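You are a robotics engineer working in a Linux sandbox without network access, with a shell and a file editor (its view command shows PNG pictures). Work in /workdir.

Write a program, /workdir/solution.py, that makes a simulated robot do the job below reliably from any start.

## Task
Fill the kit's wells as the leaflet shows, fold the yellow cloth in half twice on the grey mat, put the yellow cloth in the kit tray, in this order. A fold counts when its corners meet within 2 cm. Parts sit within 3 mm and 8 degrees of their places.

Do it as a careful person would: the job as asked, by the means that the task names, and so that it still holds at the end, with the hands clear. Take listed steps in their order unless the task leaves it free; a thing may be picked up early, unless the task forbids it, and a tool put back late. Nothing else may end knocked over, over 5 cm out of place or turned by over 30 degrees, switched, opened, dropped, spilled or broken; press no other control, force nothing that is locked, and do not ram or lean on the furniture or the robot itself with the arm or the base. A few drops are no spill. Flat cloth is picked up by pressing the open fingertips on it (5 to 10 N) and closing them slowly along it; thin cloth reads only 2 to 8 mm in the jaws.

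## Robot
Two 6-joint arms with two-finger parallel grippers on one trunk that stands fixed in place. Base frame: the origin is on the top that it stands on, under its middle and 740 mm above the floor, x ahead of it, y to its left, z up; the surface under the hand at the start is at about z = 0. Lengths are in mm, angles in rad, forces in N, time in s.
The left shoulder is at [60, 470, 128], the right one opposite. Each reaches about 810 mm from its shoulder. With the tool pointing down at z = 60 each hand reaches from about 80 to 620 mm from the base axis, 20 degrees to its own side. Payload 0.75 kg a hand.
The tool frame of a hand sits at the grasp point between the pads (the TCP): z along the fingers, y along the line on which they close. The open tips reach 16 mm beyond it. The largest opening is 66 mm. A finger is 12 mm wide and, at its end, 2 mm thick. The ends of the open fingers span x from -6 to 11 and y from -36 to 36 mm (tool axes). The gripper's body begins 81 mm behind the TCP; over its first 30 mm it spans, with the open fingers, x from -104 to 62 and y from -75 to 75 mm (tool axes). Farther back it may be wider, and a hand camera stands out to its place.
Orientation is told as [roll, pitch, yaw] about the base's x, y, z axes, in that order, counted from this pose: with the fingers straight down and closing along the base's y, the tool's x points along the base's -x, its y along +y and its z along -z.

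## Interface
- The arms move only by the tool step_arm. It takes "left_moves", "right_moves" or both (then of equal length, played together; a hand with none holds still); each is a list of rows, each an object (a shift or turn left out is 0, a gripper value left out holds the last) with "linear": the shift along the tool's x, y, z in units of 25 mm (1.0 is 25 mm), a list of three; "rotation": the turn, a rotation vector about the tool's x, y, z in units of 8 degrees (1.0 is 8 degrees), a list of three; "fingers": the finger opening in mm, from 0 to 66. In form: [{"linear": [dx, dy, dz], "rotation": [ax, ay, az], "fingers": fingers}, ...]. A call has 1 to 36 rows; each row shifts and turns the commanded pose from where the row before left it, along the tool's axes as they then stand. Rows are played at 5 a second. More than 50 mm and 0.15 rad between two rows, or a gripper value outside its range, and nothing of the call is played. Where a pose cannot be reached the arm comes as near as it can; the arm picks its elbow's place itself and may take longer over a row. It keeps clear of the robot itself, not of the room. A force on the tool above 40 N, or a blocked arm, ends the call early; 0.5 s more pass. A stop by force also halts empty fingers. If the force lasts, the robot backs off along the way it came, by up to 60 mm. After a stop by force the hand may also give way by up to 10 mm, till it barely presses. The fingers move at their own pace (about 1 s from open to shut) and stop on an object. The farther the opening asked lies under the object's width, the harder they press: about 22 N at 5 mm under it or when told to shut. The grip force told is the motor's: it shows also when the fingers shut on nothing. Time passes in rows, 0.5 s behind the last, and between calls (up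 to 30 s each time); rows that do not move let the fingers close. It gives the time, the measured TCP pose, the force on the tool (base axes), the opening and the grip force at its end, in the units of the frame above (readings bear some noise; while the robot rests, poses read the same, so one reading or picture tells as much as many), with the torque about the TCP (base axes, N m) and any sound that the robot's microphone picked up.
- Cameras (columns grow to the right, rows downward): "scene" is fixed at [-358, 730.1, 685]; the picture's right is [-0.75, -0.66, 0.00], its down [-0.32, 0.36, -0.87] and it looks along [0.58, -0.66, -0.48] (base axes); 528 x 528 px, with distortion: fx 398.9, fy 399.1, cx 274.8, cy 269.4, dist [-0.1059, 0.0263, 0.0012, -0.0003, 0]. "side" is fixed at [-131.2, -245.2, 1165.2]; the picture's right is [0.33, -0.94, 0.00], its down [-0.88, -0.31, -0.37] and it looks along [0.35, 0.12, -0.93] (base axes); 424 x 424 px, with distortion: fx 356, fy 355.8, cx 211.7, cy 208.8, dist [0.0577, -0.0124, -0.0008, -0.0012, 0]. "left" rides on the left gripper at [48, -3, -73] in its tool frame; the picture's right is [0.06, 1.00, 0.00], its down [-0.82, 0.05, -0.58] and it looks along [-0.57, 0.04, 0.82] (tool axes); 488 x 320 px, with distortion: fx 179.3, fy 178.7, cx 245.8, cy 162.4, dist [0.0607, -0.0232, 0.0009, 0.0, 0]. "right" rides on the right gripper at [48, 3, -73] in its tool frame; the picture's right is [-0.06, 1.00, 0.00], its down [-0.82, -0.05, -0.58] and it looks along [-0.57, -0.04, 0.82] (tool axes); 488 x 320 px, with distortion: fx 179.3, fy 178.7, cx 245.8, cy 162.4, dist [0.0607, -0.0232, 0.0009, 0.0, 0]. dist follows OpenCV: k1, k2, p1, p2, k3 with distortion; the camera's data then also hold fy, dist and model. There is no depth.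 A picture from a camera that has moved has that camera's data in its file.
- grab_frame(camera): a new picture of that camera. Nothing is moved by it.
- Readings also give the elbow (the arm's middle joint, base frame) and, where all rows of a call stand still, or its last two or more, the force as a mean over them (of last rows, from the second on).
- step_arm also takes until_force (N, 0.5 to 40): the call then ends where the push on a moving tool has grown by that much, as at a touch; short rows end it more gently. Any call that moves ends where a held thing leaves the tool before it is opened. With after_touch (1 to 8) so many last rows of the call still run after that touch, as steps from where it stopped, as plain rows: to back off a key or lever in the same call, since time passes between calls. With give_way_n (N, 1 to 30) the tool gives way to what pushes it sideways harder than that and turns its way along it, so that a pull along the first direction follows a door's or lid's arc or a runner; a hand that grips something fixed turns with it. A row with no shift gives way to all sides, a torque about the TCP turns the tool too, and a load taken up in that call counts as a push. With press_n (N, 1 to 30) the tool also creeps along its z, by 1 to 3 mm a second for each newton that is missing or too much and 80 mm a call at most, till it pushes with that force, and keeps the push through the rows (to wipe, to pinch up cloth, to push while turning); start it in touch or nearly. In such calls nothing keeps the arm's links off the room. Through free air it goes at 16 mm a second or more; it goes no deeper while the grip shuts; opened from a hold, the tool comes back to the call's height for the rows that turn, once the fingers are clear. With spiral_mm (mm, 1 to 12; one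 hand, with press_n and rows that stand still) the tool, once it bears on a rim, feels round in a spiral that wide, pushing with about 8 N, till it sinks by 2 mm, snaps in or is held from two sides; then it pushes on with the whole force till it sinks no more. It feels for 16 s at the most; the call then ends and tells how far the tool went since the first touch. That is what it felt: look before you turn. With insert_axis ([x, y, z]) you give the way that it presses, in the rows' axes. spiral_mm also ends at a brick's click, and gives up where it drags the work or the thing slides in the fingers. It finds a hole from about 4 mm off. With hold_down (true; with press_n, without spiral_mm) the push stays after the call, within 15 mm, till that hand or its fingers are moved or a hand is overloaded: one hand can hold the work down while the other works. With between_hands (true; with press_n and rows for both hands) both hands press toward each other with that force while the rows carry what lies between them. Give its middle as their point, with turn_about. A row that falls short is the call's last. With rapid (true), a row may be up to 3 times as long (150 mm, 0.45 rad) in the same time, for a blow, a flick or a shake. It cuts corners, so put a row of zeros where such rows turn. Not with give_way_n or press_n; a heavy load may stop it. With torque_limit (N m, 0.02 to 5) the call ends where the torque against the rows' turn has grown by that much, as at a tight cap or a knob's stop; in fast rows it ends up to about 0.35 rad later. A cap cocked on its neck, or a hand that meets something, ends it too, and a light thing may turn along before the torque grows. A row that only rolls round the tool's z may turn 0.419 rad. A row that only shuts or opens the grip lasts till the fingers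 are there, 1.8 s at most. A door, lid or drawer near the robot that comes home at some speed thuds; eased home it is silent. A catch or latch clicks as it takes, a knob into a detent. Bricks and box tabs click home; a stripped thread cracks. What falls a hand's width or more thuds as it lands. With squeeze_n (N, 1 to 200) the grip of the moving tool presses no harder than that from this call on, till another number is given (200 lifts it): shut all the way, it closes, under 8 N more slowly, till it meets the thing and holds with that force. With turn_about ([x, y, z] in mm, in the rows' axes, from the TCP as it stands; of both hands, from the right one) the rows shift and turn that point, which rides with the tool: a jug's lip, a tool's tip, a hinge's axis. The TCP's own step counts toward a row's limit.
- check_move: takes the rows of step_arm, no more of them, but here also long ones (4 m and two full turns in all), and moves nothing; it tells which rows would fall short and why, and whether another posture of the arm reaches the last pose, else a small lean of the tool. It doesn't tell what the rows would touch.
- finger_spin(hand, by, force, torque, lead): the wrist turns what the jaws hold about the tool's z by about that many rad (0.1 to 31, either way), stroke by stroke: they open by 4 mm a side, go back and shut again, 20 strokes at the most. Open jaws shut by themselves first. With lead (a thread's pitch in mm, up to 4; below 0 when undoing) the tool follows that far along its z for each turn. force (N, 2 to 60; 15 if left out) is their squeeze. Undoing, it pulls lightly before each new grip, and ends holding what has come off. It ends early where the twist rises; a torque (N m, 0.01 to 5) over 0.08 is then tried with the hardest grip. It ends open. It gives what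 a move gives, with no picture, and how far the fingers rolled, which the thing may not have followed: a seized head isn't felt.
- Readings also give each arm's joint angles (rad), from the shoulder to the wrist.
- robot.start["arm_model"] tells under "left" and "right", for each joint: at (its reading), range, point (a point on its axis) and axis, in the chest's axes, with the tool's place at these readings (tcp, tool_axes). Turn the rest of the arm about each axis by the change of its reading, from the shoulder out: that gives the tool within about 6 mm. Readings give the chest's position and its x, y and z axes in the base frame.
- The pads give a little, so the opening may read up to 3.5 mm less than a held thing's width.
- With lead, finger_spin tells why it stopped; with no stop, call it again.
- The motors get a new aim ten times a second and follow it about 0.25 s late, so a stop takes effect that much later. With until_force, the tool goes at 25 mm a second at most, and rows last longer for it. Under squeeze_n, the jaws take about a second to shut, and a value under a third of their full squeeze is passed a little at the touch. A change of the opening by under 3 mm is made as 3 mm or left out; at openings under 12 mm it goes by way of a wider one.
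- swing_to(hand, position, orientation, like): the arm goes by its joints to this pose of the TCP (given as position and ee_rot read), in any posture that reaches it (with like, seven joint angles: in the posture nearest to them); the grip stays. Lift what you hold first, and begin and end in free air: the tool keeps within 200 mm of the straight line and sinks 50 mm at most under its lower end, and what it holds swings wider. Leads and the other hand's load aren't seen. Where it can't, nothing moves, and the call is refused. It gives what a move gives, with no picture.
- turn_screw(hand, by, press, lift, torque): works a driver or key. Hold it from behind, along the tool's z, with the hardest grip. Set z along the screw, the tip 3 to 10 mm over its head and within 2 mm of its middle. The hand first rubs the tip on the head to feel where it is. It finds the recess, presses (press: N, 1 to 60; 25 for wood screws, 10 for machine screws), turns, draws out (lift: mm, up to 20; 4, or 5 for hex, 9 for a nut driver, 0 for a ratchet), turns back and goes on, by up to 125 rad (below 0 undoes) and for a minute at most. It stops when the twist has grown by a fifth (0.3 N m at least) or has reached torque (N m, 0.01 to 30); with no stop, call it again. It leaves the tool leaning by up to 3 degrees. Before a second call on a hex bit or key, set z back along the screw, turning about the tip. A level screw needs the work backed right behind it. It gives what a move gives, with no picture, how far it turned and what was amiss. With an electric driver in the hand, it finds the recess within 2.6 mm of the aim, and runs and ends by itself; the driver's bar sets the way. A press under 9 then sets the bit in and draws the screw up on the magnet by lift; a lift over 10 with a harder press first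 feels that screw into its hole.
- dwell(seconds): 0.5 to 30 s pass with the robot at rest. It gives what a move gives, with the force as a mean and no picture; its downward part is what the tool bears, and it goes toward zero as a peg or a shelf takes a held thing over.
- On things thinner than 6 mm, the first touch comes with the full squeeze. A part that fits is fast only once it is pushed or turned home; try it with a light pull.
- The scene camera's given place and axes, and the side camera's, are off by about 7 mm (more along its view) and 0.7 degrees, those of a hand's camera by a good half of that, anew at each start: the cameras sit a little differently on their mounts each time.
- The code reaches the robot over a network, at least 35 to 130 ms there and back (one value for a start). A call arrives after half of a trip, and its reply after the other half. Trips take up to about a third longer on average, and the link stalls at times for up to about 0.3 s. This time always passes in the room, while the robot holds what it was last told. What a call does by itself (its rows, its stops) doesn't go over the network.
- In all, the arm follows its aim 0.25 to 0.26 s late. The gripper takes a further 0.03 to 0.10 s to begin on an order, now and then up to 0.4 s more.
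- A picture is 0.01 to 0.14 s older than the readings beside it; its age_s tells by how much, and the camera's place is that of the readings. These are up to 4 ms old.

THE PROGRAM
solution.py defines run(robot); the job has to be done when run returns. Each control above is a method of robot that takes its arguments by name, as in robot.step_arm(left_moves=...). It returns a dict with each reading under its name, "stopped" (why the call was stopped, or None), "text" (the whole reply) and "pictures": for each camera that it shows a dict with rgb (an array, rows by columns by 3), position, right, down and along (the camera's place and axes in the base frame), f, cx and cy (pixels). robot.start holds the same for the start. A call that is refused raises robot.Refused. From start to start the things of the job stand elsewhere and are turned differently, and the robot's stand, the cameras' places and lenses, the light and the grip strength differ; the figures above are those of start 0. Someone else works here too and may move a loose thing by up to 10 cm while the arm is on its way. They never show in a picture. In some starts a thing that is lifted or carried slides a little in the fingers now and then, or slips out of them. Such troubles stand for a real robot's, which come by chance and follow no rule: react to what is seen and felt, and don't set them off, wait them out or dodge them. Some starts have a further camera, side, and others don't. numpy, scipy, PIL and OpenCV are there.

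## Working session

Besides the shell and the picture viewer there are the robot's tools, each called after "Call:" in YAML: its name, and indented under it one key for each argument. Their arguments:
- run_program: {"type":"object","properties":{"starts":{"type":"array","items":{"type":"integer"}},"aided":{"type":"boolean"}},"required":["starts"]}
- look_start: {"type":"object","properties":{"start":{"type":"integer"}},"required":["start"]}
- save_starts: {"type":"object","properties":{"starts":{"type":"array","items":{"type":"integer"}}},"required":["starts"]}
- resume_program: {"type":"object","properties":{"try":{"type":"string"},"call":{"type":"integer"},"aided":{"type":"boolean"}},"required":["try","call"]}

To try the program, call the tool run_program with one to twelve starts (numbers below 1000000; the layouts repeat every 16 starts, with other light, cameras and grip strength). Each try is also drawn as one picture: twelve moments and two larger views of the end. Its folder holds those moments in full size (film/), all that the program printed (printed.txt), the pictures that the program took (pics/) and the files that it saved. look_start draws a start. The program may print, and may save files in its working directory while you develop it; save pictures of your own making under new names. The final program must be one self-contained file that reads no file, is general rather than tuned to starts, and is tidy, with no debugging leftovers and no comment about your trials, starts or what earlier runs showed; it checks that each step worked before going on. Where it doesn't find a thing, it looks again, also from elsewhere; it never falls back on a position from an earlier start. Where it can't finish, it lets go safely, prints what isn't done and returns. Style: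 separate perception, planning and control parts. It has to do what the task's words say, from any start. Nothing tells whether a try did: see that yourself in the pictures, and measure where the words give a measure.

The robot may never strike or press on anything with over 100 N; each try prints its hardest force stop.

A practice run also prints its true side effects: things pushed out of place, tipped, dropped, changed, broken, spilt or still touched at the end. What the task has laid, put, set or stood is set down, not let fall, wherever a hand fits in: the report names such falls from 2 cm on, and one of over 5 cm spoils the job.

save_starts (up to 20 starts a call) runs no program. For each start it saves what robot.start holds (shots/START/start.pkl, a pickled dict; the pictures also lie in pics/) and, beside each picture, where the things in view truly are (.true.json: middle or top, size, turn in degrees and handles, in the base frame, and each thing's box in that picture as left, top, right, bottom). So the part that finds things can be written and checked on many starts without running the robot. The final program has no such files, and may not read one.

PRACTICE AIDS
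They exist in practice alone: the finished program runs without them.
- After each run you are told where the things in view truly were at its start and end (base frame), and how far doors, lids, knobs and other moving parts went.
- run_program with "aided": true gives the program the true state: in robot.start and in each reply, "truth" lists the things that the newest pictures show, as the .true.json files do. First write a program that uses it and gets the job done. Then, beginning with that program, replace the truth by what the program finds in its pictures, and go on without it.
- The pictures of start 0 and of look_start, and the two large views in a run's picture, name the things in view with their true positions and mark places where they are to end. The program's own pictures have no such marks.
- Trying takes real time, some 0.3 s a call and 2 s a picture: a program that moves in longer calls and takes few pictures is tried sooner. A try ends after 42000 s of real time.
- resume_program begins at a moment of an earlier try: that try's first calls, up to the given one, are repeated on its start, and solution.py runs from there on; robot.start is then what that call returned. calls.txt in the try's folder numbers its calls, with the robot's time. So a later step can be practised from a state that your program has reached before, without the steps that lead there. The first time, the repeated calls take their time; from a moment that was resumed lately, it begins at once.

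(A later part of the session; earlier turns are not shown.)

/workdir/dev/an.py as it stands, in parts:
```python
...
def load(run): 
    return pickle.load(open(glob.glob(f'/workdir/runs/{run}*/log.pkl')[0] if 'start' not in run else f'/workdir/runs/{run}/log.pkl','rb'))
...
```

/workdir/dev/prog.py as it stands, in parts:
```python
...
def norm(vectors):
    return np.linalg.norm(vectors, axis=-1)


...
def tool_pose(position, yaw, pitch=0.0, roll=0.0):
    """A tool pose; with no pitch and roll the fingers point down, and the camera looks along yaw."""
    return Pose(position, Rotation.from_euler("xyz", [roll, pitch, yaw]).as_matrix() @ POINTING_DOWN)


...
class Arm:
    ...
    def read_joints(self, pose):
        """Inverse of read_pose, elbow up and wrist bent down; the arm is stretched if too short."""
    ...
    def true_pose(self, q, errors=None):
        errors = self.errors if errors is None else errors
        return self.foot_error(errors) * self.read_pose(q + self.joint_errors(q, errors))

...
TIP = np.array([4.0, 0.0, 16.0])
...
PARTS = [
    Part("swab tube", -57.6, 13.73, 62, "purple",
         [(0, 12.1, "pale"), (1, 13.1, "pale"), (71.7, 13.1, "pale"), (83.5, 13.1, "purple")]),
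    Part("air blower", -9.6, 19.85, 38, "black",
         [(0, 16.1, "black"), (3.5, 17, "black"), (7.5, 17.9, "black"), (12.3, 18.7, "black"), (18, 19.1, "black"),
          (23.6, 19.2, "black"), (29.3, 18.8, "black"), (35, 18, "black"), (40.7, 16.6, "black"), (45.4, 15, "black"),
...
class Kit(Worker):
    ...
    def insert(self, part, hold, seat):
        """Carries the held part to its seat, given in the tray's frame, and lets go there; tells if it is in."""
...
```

View /tmp/s.png

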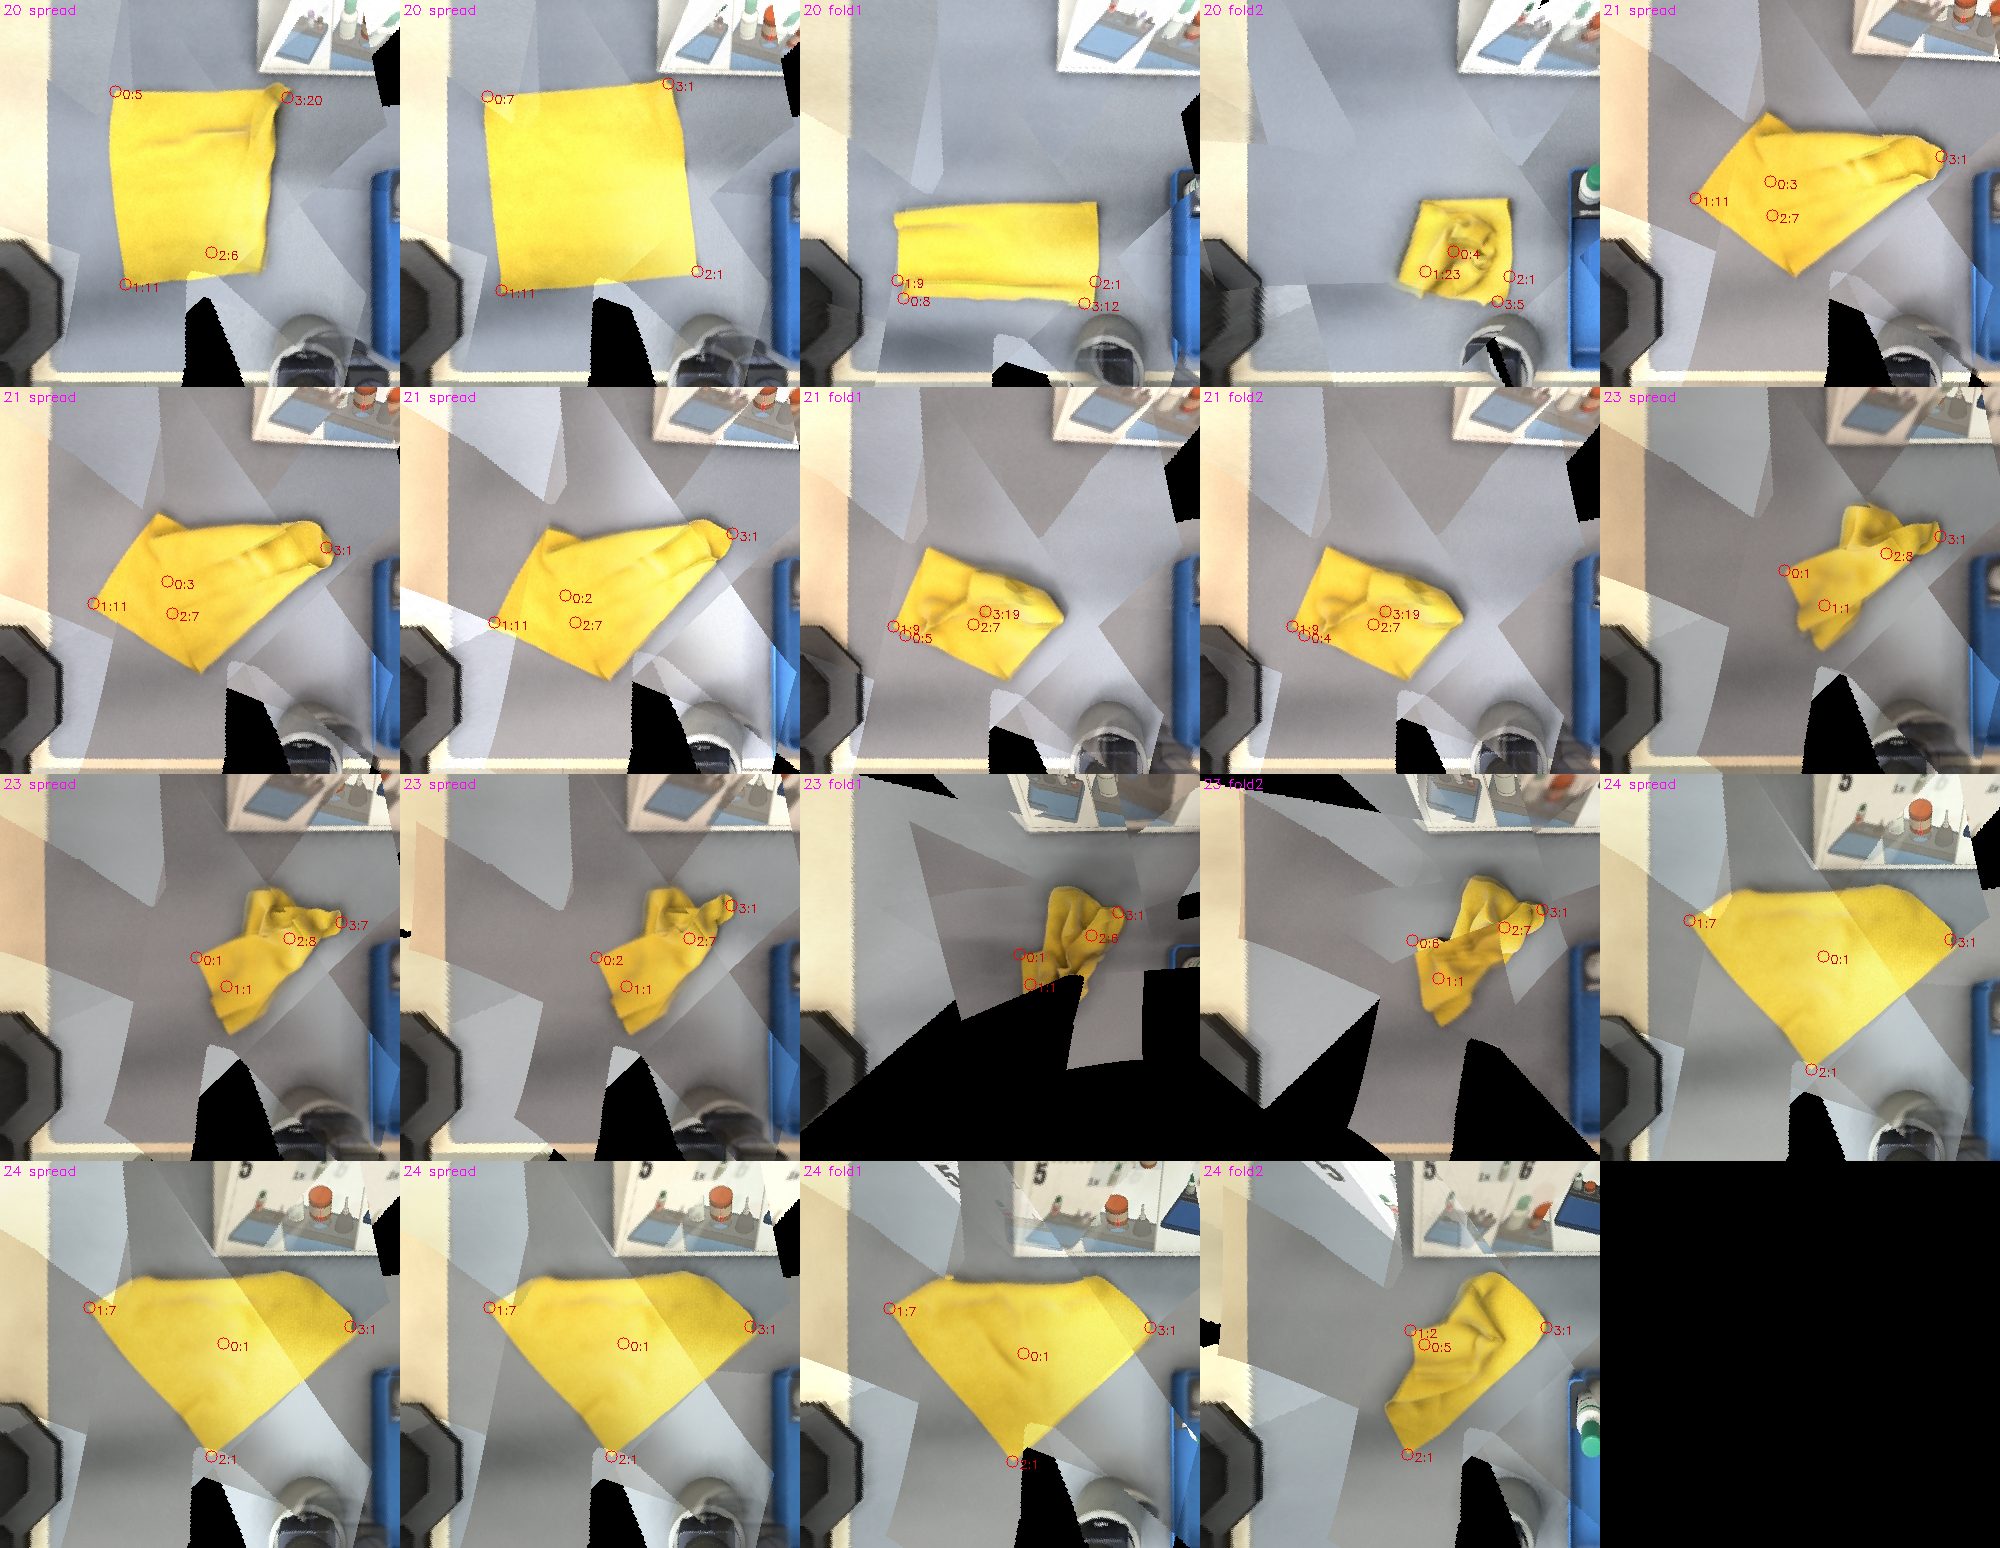

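```bash
cd /workdir && cat > dev/calls.py <<'EOF'
import sys; sys.path.insert(0,'/workdir/dev')
from an import *
L=load(sys.argv[1]); hand=sys.argv[2]; a,b=map(float,sys.argv[3:5]); arm=L['keep']['arms'][hand]
for i,c in enumerate(L['calls']):
    r=c['reply']
    if a<=c['time']<=b and hand+'_position' in r and (hand+'_moves' in c['kw'] or c['name']!='step_arm'):
        e=r[hand+'_ee_rot']; p=arm.true_pose(arm.read_joints(tool_pose(r[hand+'_position'],e[2],e[1],e[0])))
        rows=c['kw'].get(hand+'_moves',[]); s=np.sum([x.get('linear',[0,0,0]) for x in rows],0)*25
        print(i,round(c['time'],1),c['name'][:4],len(rows),s,[k for k in c['kw'] if 'moves' not in k][:1],'tip',p(TIP),'f',np.array(r[hand+'_wrist_force']),r[hand+'_finger_gap'],(r.get('stopped') or '')[15:70])
EOF
python3 dev/calls.py 013_start20 left 160 180; grep -A12 'plan fold1' runs/013_start20/log.txt | cut -c1-150; python3 dev/calls.py 013_start20 right 372 395;  tail -n 32 runs/013_start22/log.txt | grep -v '^ ' | cut -c1-150
```

```text
113 160.8 step 15 [-119.  -287.4 -242.3] [] tip [178.2 230.6 398.9] f [-1.1  5.5 -7.5] 65.9 
115 164.5 step 15 [-119.9   95.1  131.8] [] tip [310.5 205.4 245.5] f [-2.4  1.4 -1. ] 65.9 
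119 167.2 step 7 [  7.   84.6 180.3] [] tip [269.2 250.2  57.5] f [ 4.6 -2.6  0.3] 30.0 
120 168.8 step 5 [-1.3  2.8 86. ] [] tip [267.  243.3   3.1] f [-1.1  1.   3.6] 30.2 5 (left hand): the force on the tool passed its limit a
121 171.2 step 9 [ 28.6 -66.5   6.3] [] tip [224.8 190.7   3. ] f [-2.6  5.2  0.4] 30.0 
122 172.4 step 3 [ 0. -0.  0.] ['press_n'] tip [225.8 188.2   2.3] f [-3.8  7.2 14.6] 29.7 
123 174.6 step 8 [ -0.9 -17.    1.1] ['press_n'] tip [221.3 175.    2.2] f [-0.8  8.1  8.9] 1.9 
124 175.4 step 1 [ -7.3  -4.7 -20.8] [] tip [221.  168.9  12.2] f [-0.3 -0.4 -4.3] 1.9 
[230 349s] plan fold1 {'right': -24, 'left': -4}
[236 360s] pressed [387.3  65.1   4.4] [0.7 0.2 5.5]
[237 362s] pinched [376.9  74.9   4.3] [-2.  -7.3  8.5] 1.9
[242 368s] pressed [369.4 322.7   1.9] [-0.9  1.6 14.5]
[243 371s] pinched [361.7 313.1   2. ] [5.1 0.7 7.8] 1.9
[246 376s] before release [[95, 282, 26], [87, 307, 4], [100, 19, 1], [124, 40, 7]]
[248 379s] release right [124.5  33.8   6.9] 1.9
[249 381s] release left [104.1 293.8   6.5] 1.9
[268 411s] LOOK fold1 [[73, 304, 8], [99, 313, 9], [98, 17, 1], [64, 33, 12]] 0.49 29.0
[268 411s] FOLD1 [array([-34. ,  15.9,  11. ]), array([-26. ,  -9.1,  -1. ])]
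[268 411s] plan fold2 {'left': -3}
[272 418s] pressed [155.3 297.5   4.9] [-0.3  0.7 10. ]
[273 420s] pinched [155.5 282.4   5. ] [-1.9  5.9  4.4] 7.0
245 376.1 step 20 [ 37.3 231.9   8.5] [] tip [124.6  38.8   9.8] f [ 1.8 11.7  1.6] 1.9 
247 377.6 step 4 [7.4 1.5 1.9] [] tip [123.9  36.9   9.7] f [ 1.  15.2  2.2] 1.9 
248 378.8 step 3 [9.4 1.  9.5] [] tip [124.5  33.8   6.9] f [-1.9  4.2  3.6] 1.9 
249 381.0 step 8 [-4.5 15.7 -5.6] [] tip [121.9  18.1   3.9] f [2.1 9.2 2.4] 30.5 
251 384.8 step 5 [-19.8   0.1 -61.5] [] tip [121.2  14.5  55.5] f [ 0.8  0.4 -4.8] 30.5 
255 392.0 step 3 [ -7.    1.7 -24.9] [] tip [121.3  15.4  80.8] f [ 0.8  0.  -4.5] 30.5 
[62 91s] gripped 20.0 [ 4.  -0.1 11.4]
[65 96s] held [ 0.4 -0.2 -0.1] [ 0.3 -0.1 -0. ] 19.7
[65 96s] tray [-0.1 -1.7  0. ]
[67 98s] lined [-0.7 -0.7 -1.6]
[68 99s] step [ 0.7 -0.9 32.4]
[69 100s] step [ 0.2 -0.4 28.4]
[70 102s] down [0.3 0.3 2.6] [ 0.7  0.9 -0.7] 19.7
[75 109s] aim spray bottle [-0.3  0.4  0. ]
[78 112s] aim spray bottle [1.  0.1 0. ]
[80 115s] gripped 31.0 [3.5 0.2 9.6]
[83 119s] held [-7.4  0.  10.4] [ 0.4 -7.9  0. ] 30.7
[83 119s] Traceback (most recent call last):
prog.Unfinished: no tray

[83 119s] real 300
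```

```bash
cd /workdir && cat > dev/moved.py <<'EOF'
import sys; sys.path.insert(0,'/workdir/dev')
from an import *
for d in sorted(glob.glob(f'/workdir/runs/{sys.argv[1]}_*')):
    L=load(d.split('/')[-1]); last={}
    for i,c in enumerate(L['calls']):
        for n,t in c['truth'].items():
            if n in last and n in [p.name for p in PARTS]+['kit tray','leaflet']:
                a,b=np.array(last[n]['centre']),np.array(t['centre'])
                if norm(a-b)>4 and abs(a[2]-b[2])<1.5 and b[2]<t['size'][2]/2+1.5 or t['tilt']>30 and last[n]['tilt']<=30: print(d[-11:],i,round(c['time']),n,a,b,last[n]['yaw'],t['yaw'],t['tilt'])
            last[n]=t
EOF
for r in 011 013; do python3 dev/moved.py $r; done; grep -h down runs/013_*/log.txt | sed 's/.*down \[//; s/\].*//' | awk '{n++; if($3>6){j++; print}} END{print n,j}'
```

```text
013_start22 82 119 kit tray [ 125. -220.   15.] [  97. -217.   15.] -90.0 -84.0 0
43 
```

```bash
cd /workdir && wc -l src/*.py dev/*.py solution.py && cat src/10_geometry.py
```

```text
   230 src/10_geometry.py
    55 src/20_parts.py
   208 src/30_views.py
   173 src/35_scene.py
   119 src/40_find_parts.py
   167 src/50_paths.py
    93 src/55_cloth_plans.py
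   195 src/60_control.py
    36 src/80_job.py
   125 src/82_kit.py
    54 src/84_cloth.py
    45 dev/an.py
    27 dev/ana.py
     2 dev/build.py
    13 dev/calall.py
     9 dev/calls.py
    61 dev/cl.py
     8 dev/e2.py
    63 dev/errfit.py
    42 dev/fingerfit.py
    20 dev/fr.py
    32 dev/harness.py
    82 dev/lib.py
    10 dev/moved.py
    49 dev/proffit.py
  1458 dev/prog.py
    24 dev/show.py
    32 dev/trayba.py
    76 dev/trayfit.py
    58 solution.py
  3566 total
"""Fill the cleaning kit's wells, fold the yellow cloth twice and lay it in the kit tray.

The file has five parts: geometry and the known shapes, perception, planning, control, and the job
that ties them together.  Lengths are in mm, angles in rad unless a name says otherwise.
"""
import copy
import itertools
from dataclasses import dataclass, field

import cv2
import numpy as np
from scipy.ndimage import map_coordinates
from scipy.spatial.transform import Rotation

# ======================================================================================
# Geometry and known shapes
# ======================================================================================

X, Y, Z = np.eye(3)
DEG = np.pi / 180
POINTING_DOWN = np.diag([-1.0, 1.0, -1.0])


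class Unfinished(Exception):
    """A step of the job could not be done."""


def rotation(vector):
    return cv2.Rodrigues(np.asarray(vector, float))[0]


def rotation_vector(matrix):
    return Rotation.from_matrix(matrix).as_rotvec()


def norm(vectors):
    return np.linalg.norm(vectors, axis=-1)


def unit(vectors):
    vectors = np.asarray(vectors, float)
    return vectors / np.maximum(norm(vectors), 1e-9)[..., None]


def wrap(angle):
    return (angle + np.pi) % (2 * np.pi) - np.pi


def heading(angle):
    """Level unit vectors at these angles from the x axis."""
    return np.stack([np.cos(angle), np.sin(angle), np.zeros_like(angle, float)], -1)


def bearing(vector):
    return np.arctan2(vector[1], vector[0])


def at_height(point, z):
    return np.array([point[0], point[1], z], float)


def grid(*axes):
    return np.array(list(itertools.product(*axes)), float)


class Pose:
    """A rigid placement; calling it maps points from its own frame to the outer one."""

    def __init__(self, p=(0, 0, 0), R=np.eye(3)):
        self.p, self.R = np.array(p, float), np.array(R, float)

    def __call__(self, points):
        return np.asarray(points, float) @ self.R.T + self.p

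    def __mul__(self, other):
        return Pose(self(other.p), self.R @ other.R)

    def inverse(self):
        return Pose(-self.R.T @ self.p, self.R.T)

    def shifted(self, shift):
        return Pose(self.p + shift, self.R)

    def nudged(self, twist):
        """Shifted by twist[:3] and turned about its own origin by twist[3:]."""
        return Pose(self.p + twist[:3], rotation(twist[3:]) @ self.R)

    @property
    def yaw(self):
        return bearing(self.R[:, 0])

    @property
    def facing(self):
        """The yaw of a tool pose: the way that the hand's camera looks."""
        return wrap(bearing(self.R[:, 1]) - np.pi / 2)


def placed(x, y, yaw):
    """The pose of a thing that stands on the table."""
    return Pose([x, y, 0], rotation(yaw * Z))


def tool_pose(position, yaw, pitch=0.0, roll=0.0):
    """A tool pose; with no pitch and roll the fingers point down, and the camera looks along yaw."""
    return Pose(position, Rotation.from_euler("xyz", [roll, pitch, yaw]).as_matrix() @ POINTING_DOWN)


def robust_fit(residuals, start, prior, spread, scale, rounds=5):
    """Gauss-Newton fit that plays down residuals beyond scale; prior and spread hold each unknown."""
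    x = np.array(start, float)
    for _ in range(rounds):
        r = residuals(x)
        jacobian = np.array([residuals(x + step) - r for step in np.diag(spread * 1e-3)]).T * 1e3
        weight = 1 / (scale ** 2 + r ** 2) / 4
        hessian = jacobian.T @ (jacobian * weight[:, None]) + np.eye(len(x))
        x = x - spread * np.linalg.solve(hessian, jacobian.T @ (weight * r) + (x - prior) / spread)
    return x


class Arm:
    """Kinematics of one arm, and the errors by which its true pose differs from the one read.

    The errors are six joint offsets, two bends under the arm's weight, the shift and tilt of its
    foot and the shift and turn of the hand's camera.
    """

    ERROR_SPREAD = np.r_[np.array([1.5, 1, 1, 3, 2, 3, 0.5, 0.5]) * DEG, 3, 3, 2, 0.2 * DEG, 0.2 * DEG,
                         4, 4, 4, np.full(3, 0.4 * DEG)]

    def __init__(self, model, chest):
        joints = [0, 1, 3, 4, 5, 6]
        shoulder, elbow, wrist = np.array(model["point"])[[1, 3, 5]]
        self.shoulder = shoulder + chest
        self.upper, self.fore = norm(elbow - shoulder), norm(wrist - elbow)
        self.hand = norm(model["tcp"] - wrist)
        outward = np.cross(model["axis"][1], Z)
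        self.bend = np.arctan2((elbow - shoulder) @ outward, (elbow - shoulder)[2]) - model["at"][1]
        self.limits = np.array(model["range"])[joints]
        self.errors = np.zeros(len(self.ERROR_SPREAD))
        self.mount = None

    def elbow_and_wrist(self, q):
        outward = heading(q[0])
        upper, fore = q[1] + self.bend, q[1] + q[2]
        elbow = self.shoulder + self.upper * (np.sin(upper) * outward + np.cos(upper) * Z)
        return elbow, elbow + self.fore * (np.sin(fore) * outward + np.cos(fore) * Z)

    def read_pose(self, q):
        """The tool pose that the robot tells at these joint angles."""
        R = (rotation(q[0] * Z) @ rotation((q[1] + q[2]) * Y)
             @ rotation(q[3] * Z) @ rotation(q[4] * Y) @ rotation(q[5] * Z))
        return Pose(self.elbow_and_wrist(q)[1] + self.hand * R[:, 2], R)

    def read_joints(self, pose):
        """Inverse of read_pose, elbow up and wrist bent down; the arm is stretched if too short."""
        wrist = pose.p - self.hand * pose.R[:, 2] - self.shoulder
        reach = norm(wrist)
        cosines = np.array([self.upper ** 2 + reach ** 2 - self.fore ** 2, self.fore ** 2 + reach ** 2 - self.upper ** 2])
        raised, lowered = np.arccos(np.clip(cosines / (2 * reach * np.array([self.upper, self.fore])), -1, 1))
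        waist, slope = bearing(wrist), np.arccos(wrist[2] / reach)
        shoulder, fore = slope - raised - self.bend, slope + lowered
        W = (rotation(waist * Z) @ rotation(fore * Y)).T @ pose.R
        return np.array([waist, shoulder, fore - shoulder, np.arctan2(W[1, 2], W[0, 2]),
                         np.arccos(np.clip(W[2, 2], -1, 1)), np.arctan2(W[2, 1], -W[2, 0])])

    def levers(self, q):
        """How far the arm's weight hangs out from the shoulder and from the elbow, about 0 to 1."""
        fore = np.sin(q[1] + q[2])
        return np.array([0.6 * np.sin(q[1] + self.bend) + 0.4 * fore, fore])

    def joint_errors(self, q, errors):
        return errors[:6] + np.r_[0, errors[6:8] * (self.levers(q) - [0.5, 0.9]), 0, 0, 0]

    def foot_error(self, errors):
        tilt = rotation([errors[11], errors[12], 0])
        return Pose(errors[8:11] + self.shoulder - tilt @ self.shoulder, tilt)

    def true_pose(self, q, errors=None):
        errors = self.errors if errors is None else errors
        return self.foot_error(errors) * self.read_pose(q + self.joint_errors(q, errors))

    def true_mount(self, errors=None):
        """The hand camera's pose in the tool frame."""
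        return self.mount.nudged((self.errors if errors is None else errors)[13:])

    def joints(self, pose):
        """The joint readings at which the tool truly has this pose."""
        q = self.read_joints(self.foot_error(self.errors).inverse() * pose)
        return q - self.joint_errors(q, self.errors)

    def margin(self, q):
        """The least angle left to a joint's end, a stretched elbow or a straight wrist."""
        return min((q - self.limits[:, 0]).min(), (self.limits[:, 1] - q).min(),
                   q[2] - self.bend - 0.2, q[4] - 0.2, 2.0 - abs(q[3]))


# A finger's cross-sections in the tool frame: z, least x, greatest x, thickness beyond the opening.
FINGER_SECTIONS = [(16, -1, 9, 2), (-10, -10, 17, 12), (-40, -20, 34, 24), (-70, -20, 30, 24)]
# A finger as the hand's camera sees it: two convex pieces, with y counted from the opening.
FINGER_PIECES = np.array([[(9.3, 0, 16.3), (-1, 0, 16.3), (9.3, 2, 16.3), (15, 11, -10), (17.5, 17, -27), (-25, 5, -60), (0, 30, -55)],
                          [(17, 14, -20), (17.5, 17, -27), (20, 30, -36), (17, 60, -40), (-20, 110, -58), (-25, 5, -60), (0, 5, -20)]])
TIP = np.array([4.0, 0.0, 16.0])
PAD = np.array([4.0, 0.0, 10.0])
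FULL_GAP = 66.0

TRAY_RIM = np.array([133.4, 127.8, 30.4])
TRAY_FOOT = np.array([130.2, 126.1, 5.0])
TRAY_INSIDE = np.array([129.2, 123.5])
TRAY_FLOOR = 4.0
FOAM_FRONT, FOAM_TOP = 65.7, 28.5
WELLS_X = 100.5
MAT_HALF = np.array([310.0, 460.0, 0.0])
LEAFLET_HALF = np.array([96.5, 210.0, 0.0])
LEAFLET_HEIGHT = 265.0
CLOTH_SIDE = 300.0


def hand_points(gap):
    """Points on those faces of a hand that can meet something, in the tool frame."""
    sections = np.array(FINGER_SECTIONS[::-1], float)
    fingers = []
    for z in (16, 7, -2, -11, -21, -32, -44, -57):
        low, high, thick = (np.interp(z, sections[:, 0], column) for column in sections.T[1:])
        sides = gap / 2 + np.linspace(0, thick, 2 + int(thick / 13))
        fingers.append(grid(np.linspace(low, high, 2 + int((high - low) / 13)), np.r_[sides, -sides], [z]))
    wrist = [48 * heading(np.arange(12) * np.pi / 6) + z * Z for z in (-125, -160, -195, -230)]
    return np.concatenate(fingers + wrist + [grid(np.linspace(-22, 28, 5), np.linspace(-78, 78, 13), [-72]),
                                             grid([40, 52, 64], [-18, -6, 6, 18], [-68]),
                                             grid(np.linspace(-112, -36, 7), np.linspace(-33, 33, 6), [-85]),
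                                             grid([-112, 66], [-30, 0, 30], [-115, -145])])
```

```bash
cd /workdir && cat src/55_cloth_plans.py src/60_control.py src/84_cloth.py
```

```text
# ======================================================================================
# Planning: sweeps with the cloth
# ======================================================================================

PINCH_LEANS = grid([0, -14, 14, -26, 26, -36, 36, -45, 45], [0]) * DEG
FREE_LEANS = np.r_[PINCH_LEANS, grid([0, -20, 20, -40, 40], [-20, 20]) * DEG]
PINCH_GAP, PINCH_OVERHANG = 30.0, 5.0


@dataclass
class Stop:
    """A place that the fingertips pass, and the way from them in which the inner finger lies."""
    point: np.ndarray
    inner: np.ndarray


@dataclass
class Sweep:
    """The tool poses of one hand from its pinch to its release; side is that of the inner finger along the tool's y."""
    poses: list
    side: int
    gap: float
    merit: float


def plan_sweep(arm, scene, stops, gap, sides=(1, -1), pinching=True, without=()):
    """The best way to take a hand through the stops, leaning at each as room and reach need."""
    sweeps, body = [], hand_points(gap)
    for side in sides:
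        paths, last = [(0, [])], None
        for stop in stops:
            leans = PINCH_LEANS if pinching and last is None else FREE_LEANS
            poses = [tool_pose(stop.point, bearing(side * stop.inner) - np.pi / 2, *lean) * Pose(-TIP) for lean in leans]
            poses = [pose.shifted(max(0.1 - pose(body)[:, 2].min(), 0) * Z) for pose in poses]
            joints = np.array([arm.joints(pose) for pose in poses])
            ease = np.array([arm.margin(q) for q in joints])
            room = room_for(scene, np.array([pose(body) for pose in poses]), without)
            merit = (room - 16) + 30 * np.minimum(ease - 0.3, 0) - 5 * norm(leans * [1, 1.5]) - 1e3 * ((room == 0) | (ease < 0.04))
            steps = np.zeros((1, len(poses))) if last is None else abs(last[:, None] - joints)[..., 3:].max(-1)
            totals = np.array([path[0] for path in paths])[:, None] + merit - 2 * steps - 1e3 * (steps > 3)
            paths, last = [(totals[best, index], paths[best][1] + [poses[index]]) for index, best in enumerate(totals.argmax(0))], joints
        merit, poses = max(paths, key=lambda path: path[0])
        sweeps.append(Sweep(poses, side, gap, merit))
    return max(sweeps, key=lambda sweep: sweep.merit)


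def pinch_stop(tip, inward, gap=PINCH_GAP, overhang=PINCH_OVERHANG):
    """The stop at which the outer finger stands just beyond a corner or an edge, and the inner one on the cloth."""
    return Stop(at_height(tip + (gap / 2 - overhang) * inward, 0), inward)


def turning(start, end, share):
    return heading(bearing(start) + share * wrap(bearing(end) - bearing(start)))


def fold_stops(start, inward, end, landing, peak):
    """Stops on an arc that turns cloth over from start to end; it lies toward inward first, and toward landing then."""
    return [Stop(start + share * (end - start) + peak * np.sin(np.pi * share) ** 0.8 * Z, turning(inward, -landing, share))
            for share in (0.08, 0.25, 0.5, 0.75, 0.92, 1.0)]


def square_corners(square):
    """The corners of the flat cloth and the ways inward from them: near right, near left, far right, far left."""
    signs = grid([-1, 1], [-1, 1], [0])
    return square(signs * CLOTH_SIDE / 2), unit(-signs) @ square.R.T


def place_for_square(arms, scene):
    """Where on the mat the cloth can lie flat with the most room and reach for the hands at its corners."""
    places = [placed(*place) for place in grid(np.arange(150, 320, 10), np.arange(70, 230, 15), np.arange(-10, 31, 10) * DEG)]
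    rim = outline(np.array([CLOTH_SIDE / 2, CLOTH_SIDE / 2, 0]), 14)
    rim = np.r_[rim, grid([-1, 1], [-1, 1], [0]) * CLOTH_SIDE / 2]
    points = np.array([place(rim) for place in places])
    room = room_for(scene, points + 0.1 * Z, margins=np.arange(3, 40, 3))
    on_mat = (abs(scene.mat.inverse()(points))[..., :2] < MAT_HALF[:2] - 5).all((1, 2))
    far_right = np.array([square_corners(place)[0][2] for place in places])
    stretch = np.maximum(norm((far_right - arms["right"].shoulder)[:, :2]) - 540, 0)
    order = np.argsort(-(room - 0.12 * stretch - 10 * abs(np.array([place.yaw for place in places])) - 1e3 * ~on_mat))

    def merit(index):
        stops = [pinch_stop(*corner) for corner in zip(*square_corners(places[index]))]
        return room[index] / 2 + sum(plan_sweep(arms[name], scene, [stop], PINCH_GAP).merit for name, stop in zip(["right", "left"] * 2, stops))
    return places[max(order[:12], key=merit)]


def gaze(arm, eye, spot, yaw):
    """A tool pose with the camera at eye that has a spot in the part of its picture that the fingers leave free."""
    level = tool_pose([0, 0, 0], yaw).R
    sight, wanted = level @ unit([-0.25, 0, 1]), unit(spot - eye)
    R = rotation(unit(np.cross(sight, wanted)) * np.arccos(sight @ wanted)) @ level
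    return Pose(eye - R @ arm.mount.p, R)


# ======================================================================================
# Control: moving the hands
# ======================================================================================

ROW_SHIFT, ROW_TURN, MOST_ROWS = 25.0, 8 * DEG, 36


class Hand:
    """One arm as it is driven: where it is, and what it has been told.

    The joints stop short of their aim by their friction and hang below it by the arm's weight, so
    the pose that is commanded leads the wanted one by both.
    """

    PLAY = np.array([4.5, 8, 8, 0.5, 1, 5]) * 1e-3

    def __init__(self, name, start):
        self.name = name
        self.arm = Arm(start["arm_model"][name], np.array(start["chest position"]))
        self.take(start)
        self.arm.mount = self.read.inverse() * View(start["pictures"][name]).read_pose
        self.command = self.read
        self.lead, self.bias = np.zeros(6), np.zeros(6)
        self.aim = self.joints

    def take(self, reply):
        roll, pitch, yaw = reply[self.name + "_ee_rot"]
        self.read = tool_pose(reply[self.name + "_position"], yaw, pitch, roll)
        self.joints = self.arm.read_joints(self.read)
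        self.gap = reply[self.name + "_finger_gap"]
        self.force = np.array(reply[self.name + "_wrist_force"])

    @property
    def pose(self):
        """Where the tool truly is."""
        return self.arm.true_pose(self.joints)

    @property
    def goal(self):
        """Where the tool was last meant to be."""
        return self.arm.true_pose(self.aim)

    def sag(self, q):
        return np.array([0, 0.002 + 0.018 * self.arm.levers(q)[0], 0.010, 0, 0, 0])

    def rows_to(self, q):
        """The rows that bring the joints from their last aim to q, each with the pose it commands."""
        self.lead = np.clip(self.lead + 5 * (q - self.aim), -self.PLAY, self.PLAY)
        self.aim = q
        target = self.arm.read_pose(q + self.lead + self.bias - self.sag(q))
        step = self.command.inverse() * target
        self.command = target
        return {"linear": (step.p / ROW_SHIFT).tolist(), "rotation": (rotation_vector(step.R) / ROW_TURN).tolist()}

    def restart(self, command):
        """Goes on from where the joints are, the robot's commanded pose being this one."""
        self.command, self.aim = command, self.joints
        self.lead, self.bias = np.zeros(6), np.zeros(6)

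    def accept(self):
        """Takes the place where the joints have come to rest as their aim, without moving them."""
        self.bias = self.arm.read_joints(self.command) - self.joints - self.lead + self.sag(self.joints)
        self.aim = self.joints


class Driver:
    """Plays paths of true tool poses on the robot and takes pictures."""

    def __init__(self, robot):
        self.robot = robot
        self.hands = {name: Hand(name, robot.start) for name in ("left", "right")}
        self.arms = {name: hand.arm for name, hand in self.hands.items()}
        self.fixed_cameras = [name for name in robot.start["pictures"] if name not in self.hands]

    def take(self, reply):
        for hand in self.hands.values():
            hand.take(reply)
        return reply

    def look(self, camera):
        view = View(self.robot.grab_frame(camera=camera)["pictures"][camera])
        if camera in self.hands:
            hand = self.hands[camera]
            view.hand, view.gap = camera, hand.gap
            view.joints = hand.arm.read_joints(view.read_pose * hand.arm.mount.inverse())
            view.pose = hand.arm.true_pose(view.joints) * hand.arm.true_mount()
            view.hide_fingers(hand.arm.true_mount())
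        return view

    def synchronise(self, name):
        """Makes the commanded pose known again, by a swing to where the hand is."""
        hand = self.hands[name]
        hand.restart(hand.arm.read_pose(hand.joints - hand.sag(hand.joints)))
        angles = Rotation.from_matrix(hand.command.R @ POINTING_DOWN).as_euler("xyz")
        self.take(self.robot.swing_to(hand=name, position=hand.command.p.tolist(), orientation=angles.tolist()))

    def play(self, paths, gaps=None, **options):
        """Plays lists of joint angles, one for each row, and gives why that was stopped, if it was.

        gaps gives a hand's opening, or a list of openings for the rows.
        """
        count = max(len(path) for path in paths.values())
        for first in range(0, count, MOST_ROWS):
            moves, commanded = {}, {}
            for name, path in paths.items():
                hand, rows = self.hands[name], []
                commanded[name] = [hand.command]
                for index in range(first, min(first + MOST_ROWS, count)):
                    rows.append(hand.rows_to(path[min(index, len(path) - 1)]))
                    commanded[name].append(hand.command)
                    if gaps and name in gaps:
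                        openings = np.atleast_1d(gaps[name])
                        rows[-1]["fingers"] = float(np.clip(openings[min(index, len(openings) - 1)], 0, FULL_GAP))
                moves[name + "_moves"] = rows
            reply = self.take(self.robot.step_arm(**moves, **options))
            stopped = reply["stopped"]
            if stopped or "press_n" in options:
                for name in paths:
                    hand = self.hands[name]
                    on_line = stopped and "on the row's line" in stopped
                    hand.restart(nearest_on_path(commanded[name], hand.read.p) if on_line else hand.read)
                return stopped
        return None

    def move(self, routes, speed=200.0, gaps=None, rest=0, **options):
        """Moves hands together along straight lines through poses, and waits rest rows."""
        routes = {name: [self.hands[name].goal] + (route if isinstance(route, list) else [route]) for name, route in routes.items()}
        paths = joint_paths(self.arms, routes, speed)
        return self.play({name: path + path[-1:] * rest for name, path in paths.items()}, gaps, **options)

    def settle(self, goals, point=TIP, tolerance=0.6, tries=3):
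        """Corrects hands that stand free near their goals till a point of the tool is within tolerance sideways."""
        for _ in range(tries):
            for name in goals:
                self.hands[name].accept()
            off = {name: goal for name, goal in goals.items()
                   if norm((self.hands[name].pose(point) - goal(point)) * [1, 1, 0.3]) > tolerance}
            if not off:
                return
            self.move(off, speed=20)

    def grip(self, gaps, **options):
        """Opens or shuts fingers where the hands stand."""
        self.take(self.robot.step_arm(**{name + "_moves": [{"fingers": float(gap)}] for name, gap in gaps.items()}, **options))

    def slide_fingers(self, name, gap, side, **options):
        """Opens or shuts a hand slowly, moving it so that the finger on one side (1 or -1, along y) stays put."""
        hand = self.hands[name]
        for _ in range(4):
            first, start = hand.gap, hand.goal
            openings = np.r_[np.linspace(first, gap, 2 + int(abs(gap - first) / 4.5))[1:], gap]
            path = [hand.arm.joints(start * Pose(side * (first - opening) / 2 * Y)) for opening in openings]
            if not self.play({name: path}, {name: openings}, **options):
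                return

    def pinch(self, name, side):
        """Presses the open fingertips, just above the table, onto cloth, and shuts them along it."""
        hand = self.hands[name]
        push = {"press_n": 6, "insert_axis": (-Z @ hand.pose.R).tolist()}
        self.play({name: [hand.aim] * 3}, **push)
        LOG("pressed", hand.pose(TIP), hand.force)
        hand.accept()
        self.slide_fingers(name, 0, side, **push)
        LOG("pinched", hand.pose(TIP), hand.force, hand.gap)


class Worker:
    """Moves one hand about among the things on the table."""

    def __init__(self, driver, scene, name):
        self.driver, self.scene, self.name = driver, scene, name
        self.hand = driver.hands[name]
        self.load = np.zeros((0, 3))

    def move(self, route, gap=None, **options):
        return self.driver.move({self.name: route}, gaps=None if gap is None else {self.name: gap}, **options)

    def travel(self, goal, gap=None, without=()):
        """Brings the hand over all things to the goal, or as near above it as there is room."""
        body = np.r_[hand_points(gap or self.hand.gap), hand_points(self.hand.gap), self.load]
        route = route_over(self.hand.arm, self.scene, self.hand.goal, goal, body, 14, without)
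        if route[0].p[2] > self.hand.goal.p[2] + 3:
            self.move(route[0], speed=120)
        return self.move(route[1:], gap)

    def look_round(self, spots, gap=None, without=()):
        """Views of these spots of the table, each from two sides and from above all parts."""
        views = []
        for spot in spots:
            for pose in lookouts(self.hand.arm, spot):
                self.travel(pose, gap, without)
                views.append(self.driver.look(self.name))
        return views


# ======================================================================================
# The job: the cloth
# ======================================================================================

PARKS = {"left": tool_pose([330, 430, 230], -30 * DEG), "right": tool_pose([260, -330, 230], 45 * DEG)}


class Cloth:
    """Spreads and folds the cloth, and lays it in the tray."""

    def __init__(self, driver, scene):
        self.driver, self.scene = driver, scene
        self.workers = {name: Worker(driver, scene, name) for name in driver.hands}
        self.square = place_for_square(driver.arms, scene)

    def plan(self, name, stops, gap=PINCH_GAP):
        return plan_sweep(self.driver.arms[name], self.scene, stops, gap)

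    def park(self, name):
        worker = self.workers[name]
        if norm(worker.hand.goal.p - PARKS[name].p) > 30:
            worker.move(worker.hand.goal.shifted(max(110 - worker.hand.goal.p[2], 0) * Z), speed=150)
            worker.travel(PARKS[name], FULL_GAP)

    def take(self, name, sweep):
        """Pinches the cloth where a sweep begins; tells if the hand holds it."""
        worker, pose = self.workers[name], sweep.poses[0]
        worker.travel(pose.shifted(80 * Z), sweep.gap)
        worker.move(pose.shifted(25 * Z), speed=120)
        worker.hand.accept()
        worker.move(pose.shifted(4 * Z), speed=50)
        self.driver.settle({name: pose.shifted(4 * Z)}, tolerance=2.5, tries=1)
        self.driver.pinch(name, sweep.side)
        worker.move(worker.hand.goal.shifted(10 * Z), speed=50)
        return self.holds(name)

    def holds(self, name):
        return self.driver.hands[name].gap > 0.7

    def carry(self, sweeps, first=1, last=None, speed=130):
        """Takes the hands through their sweeps together; tells if they still hold the cloth."""
        self.driver.move({name: sweep.poses[first:last] for name, sweep in sweeps.items()}, speed)
        return all(self.holds(name) for name in sweeps)

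    def release(self, sweeps, inward):
        """Opens the hands where their sweeps end, away from the cloth, which lies toward inward, and lifts them."""
        self.driver.settle({name: sweep.poses[-1] for name, sweep in sweeps.items()}, tolerance=2.5, tries=2)
        for name in sweeps:
            hand = self.driver.hands[name]
            LOG("release", name, hand.pose(TIP), hand.gap)
            self.driver.slide_fingers(name, 30, np.sign(hand.pose.R[:, 1] @ inward[name]))
        self.driver.move({name: self.driver.hands[name].goal.shifted(60 * Z) for name in sweeps}, speed=80)
```

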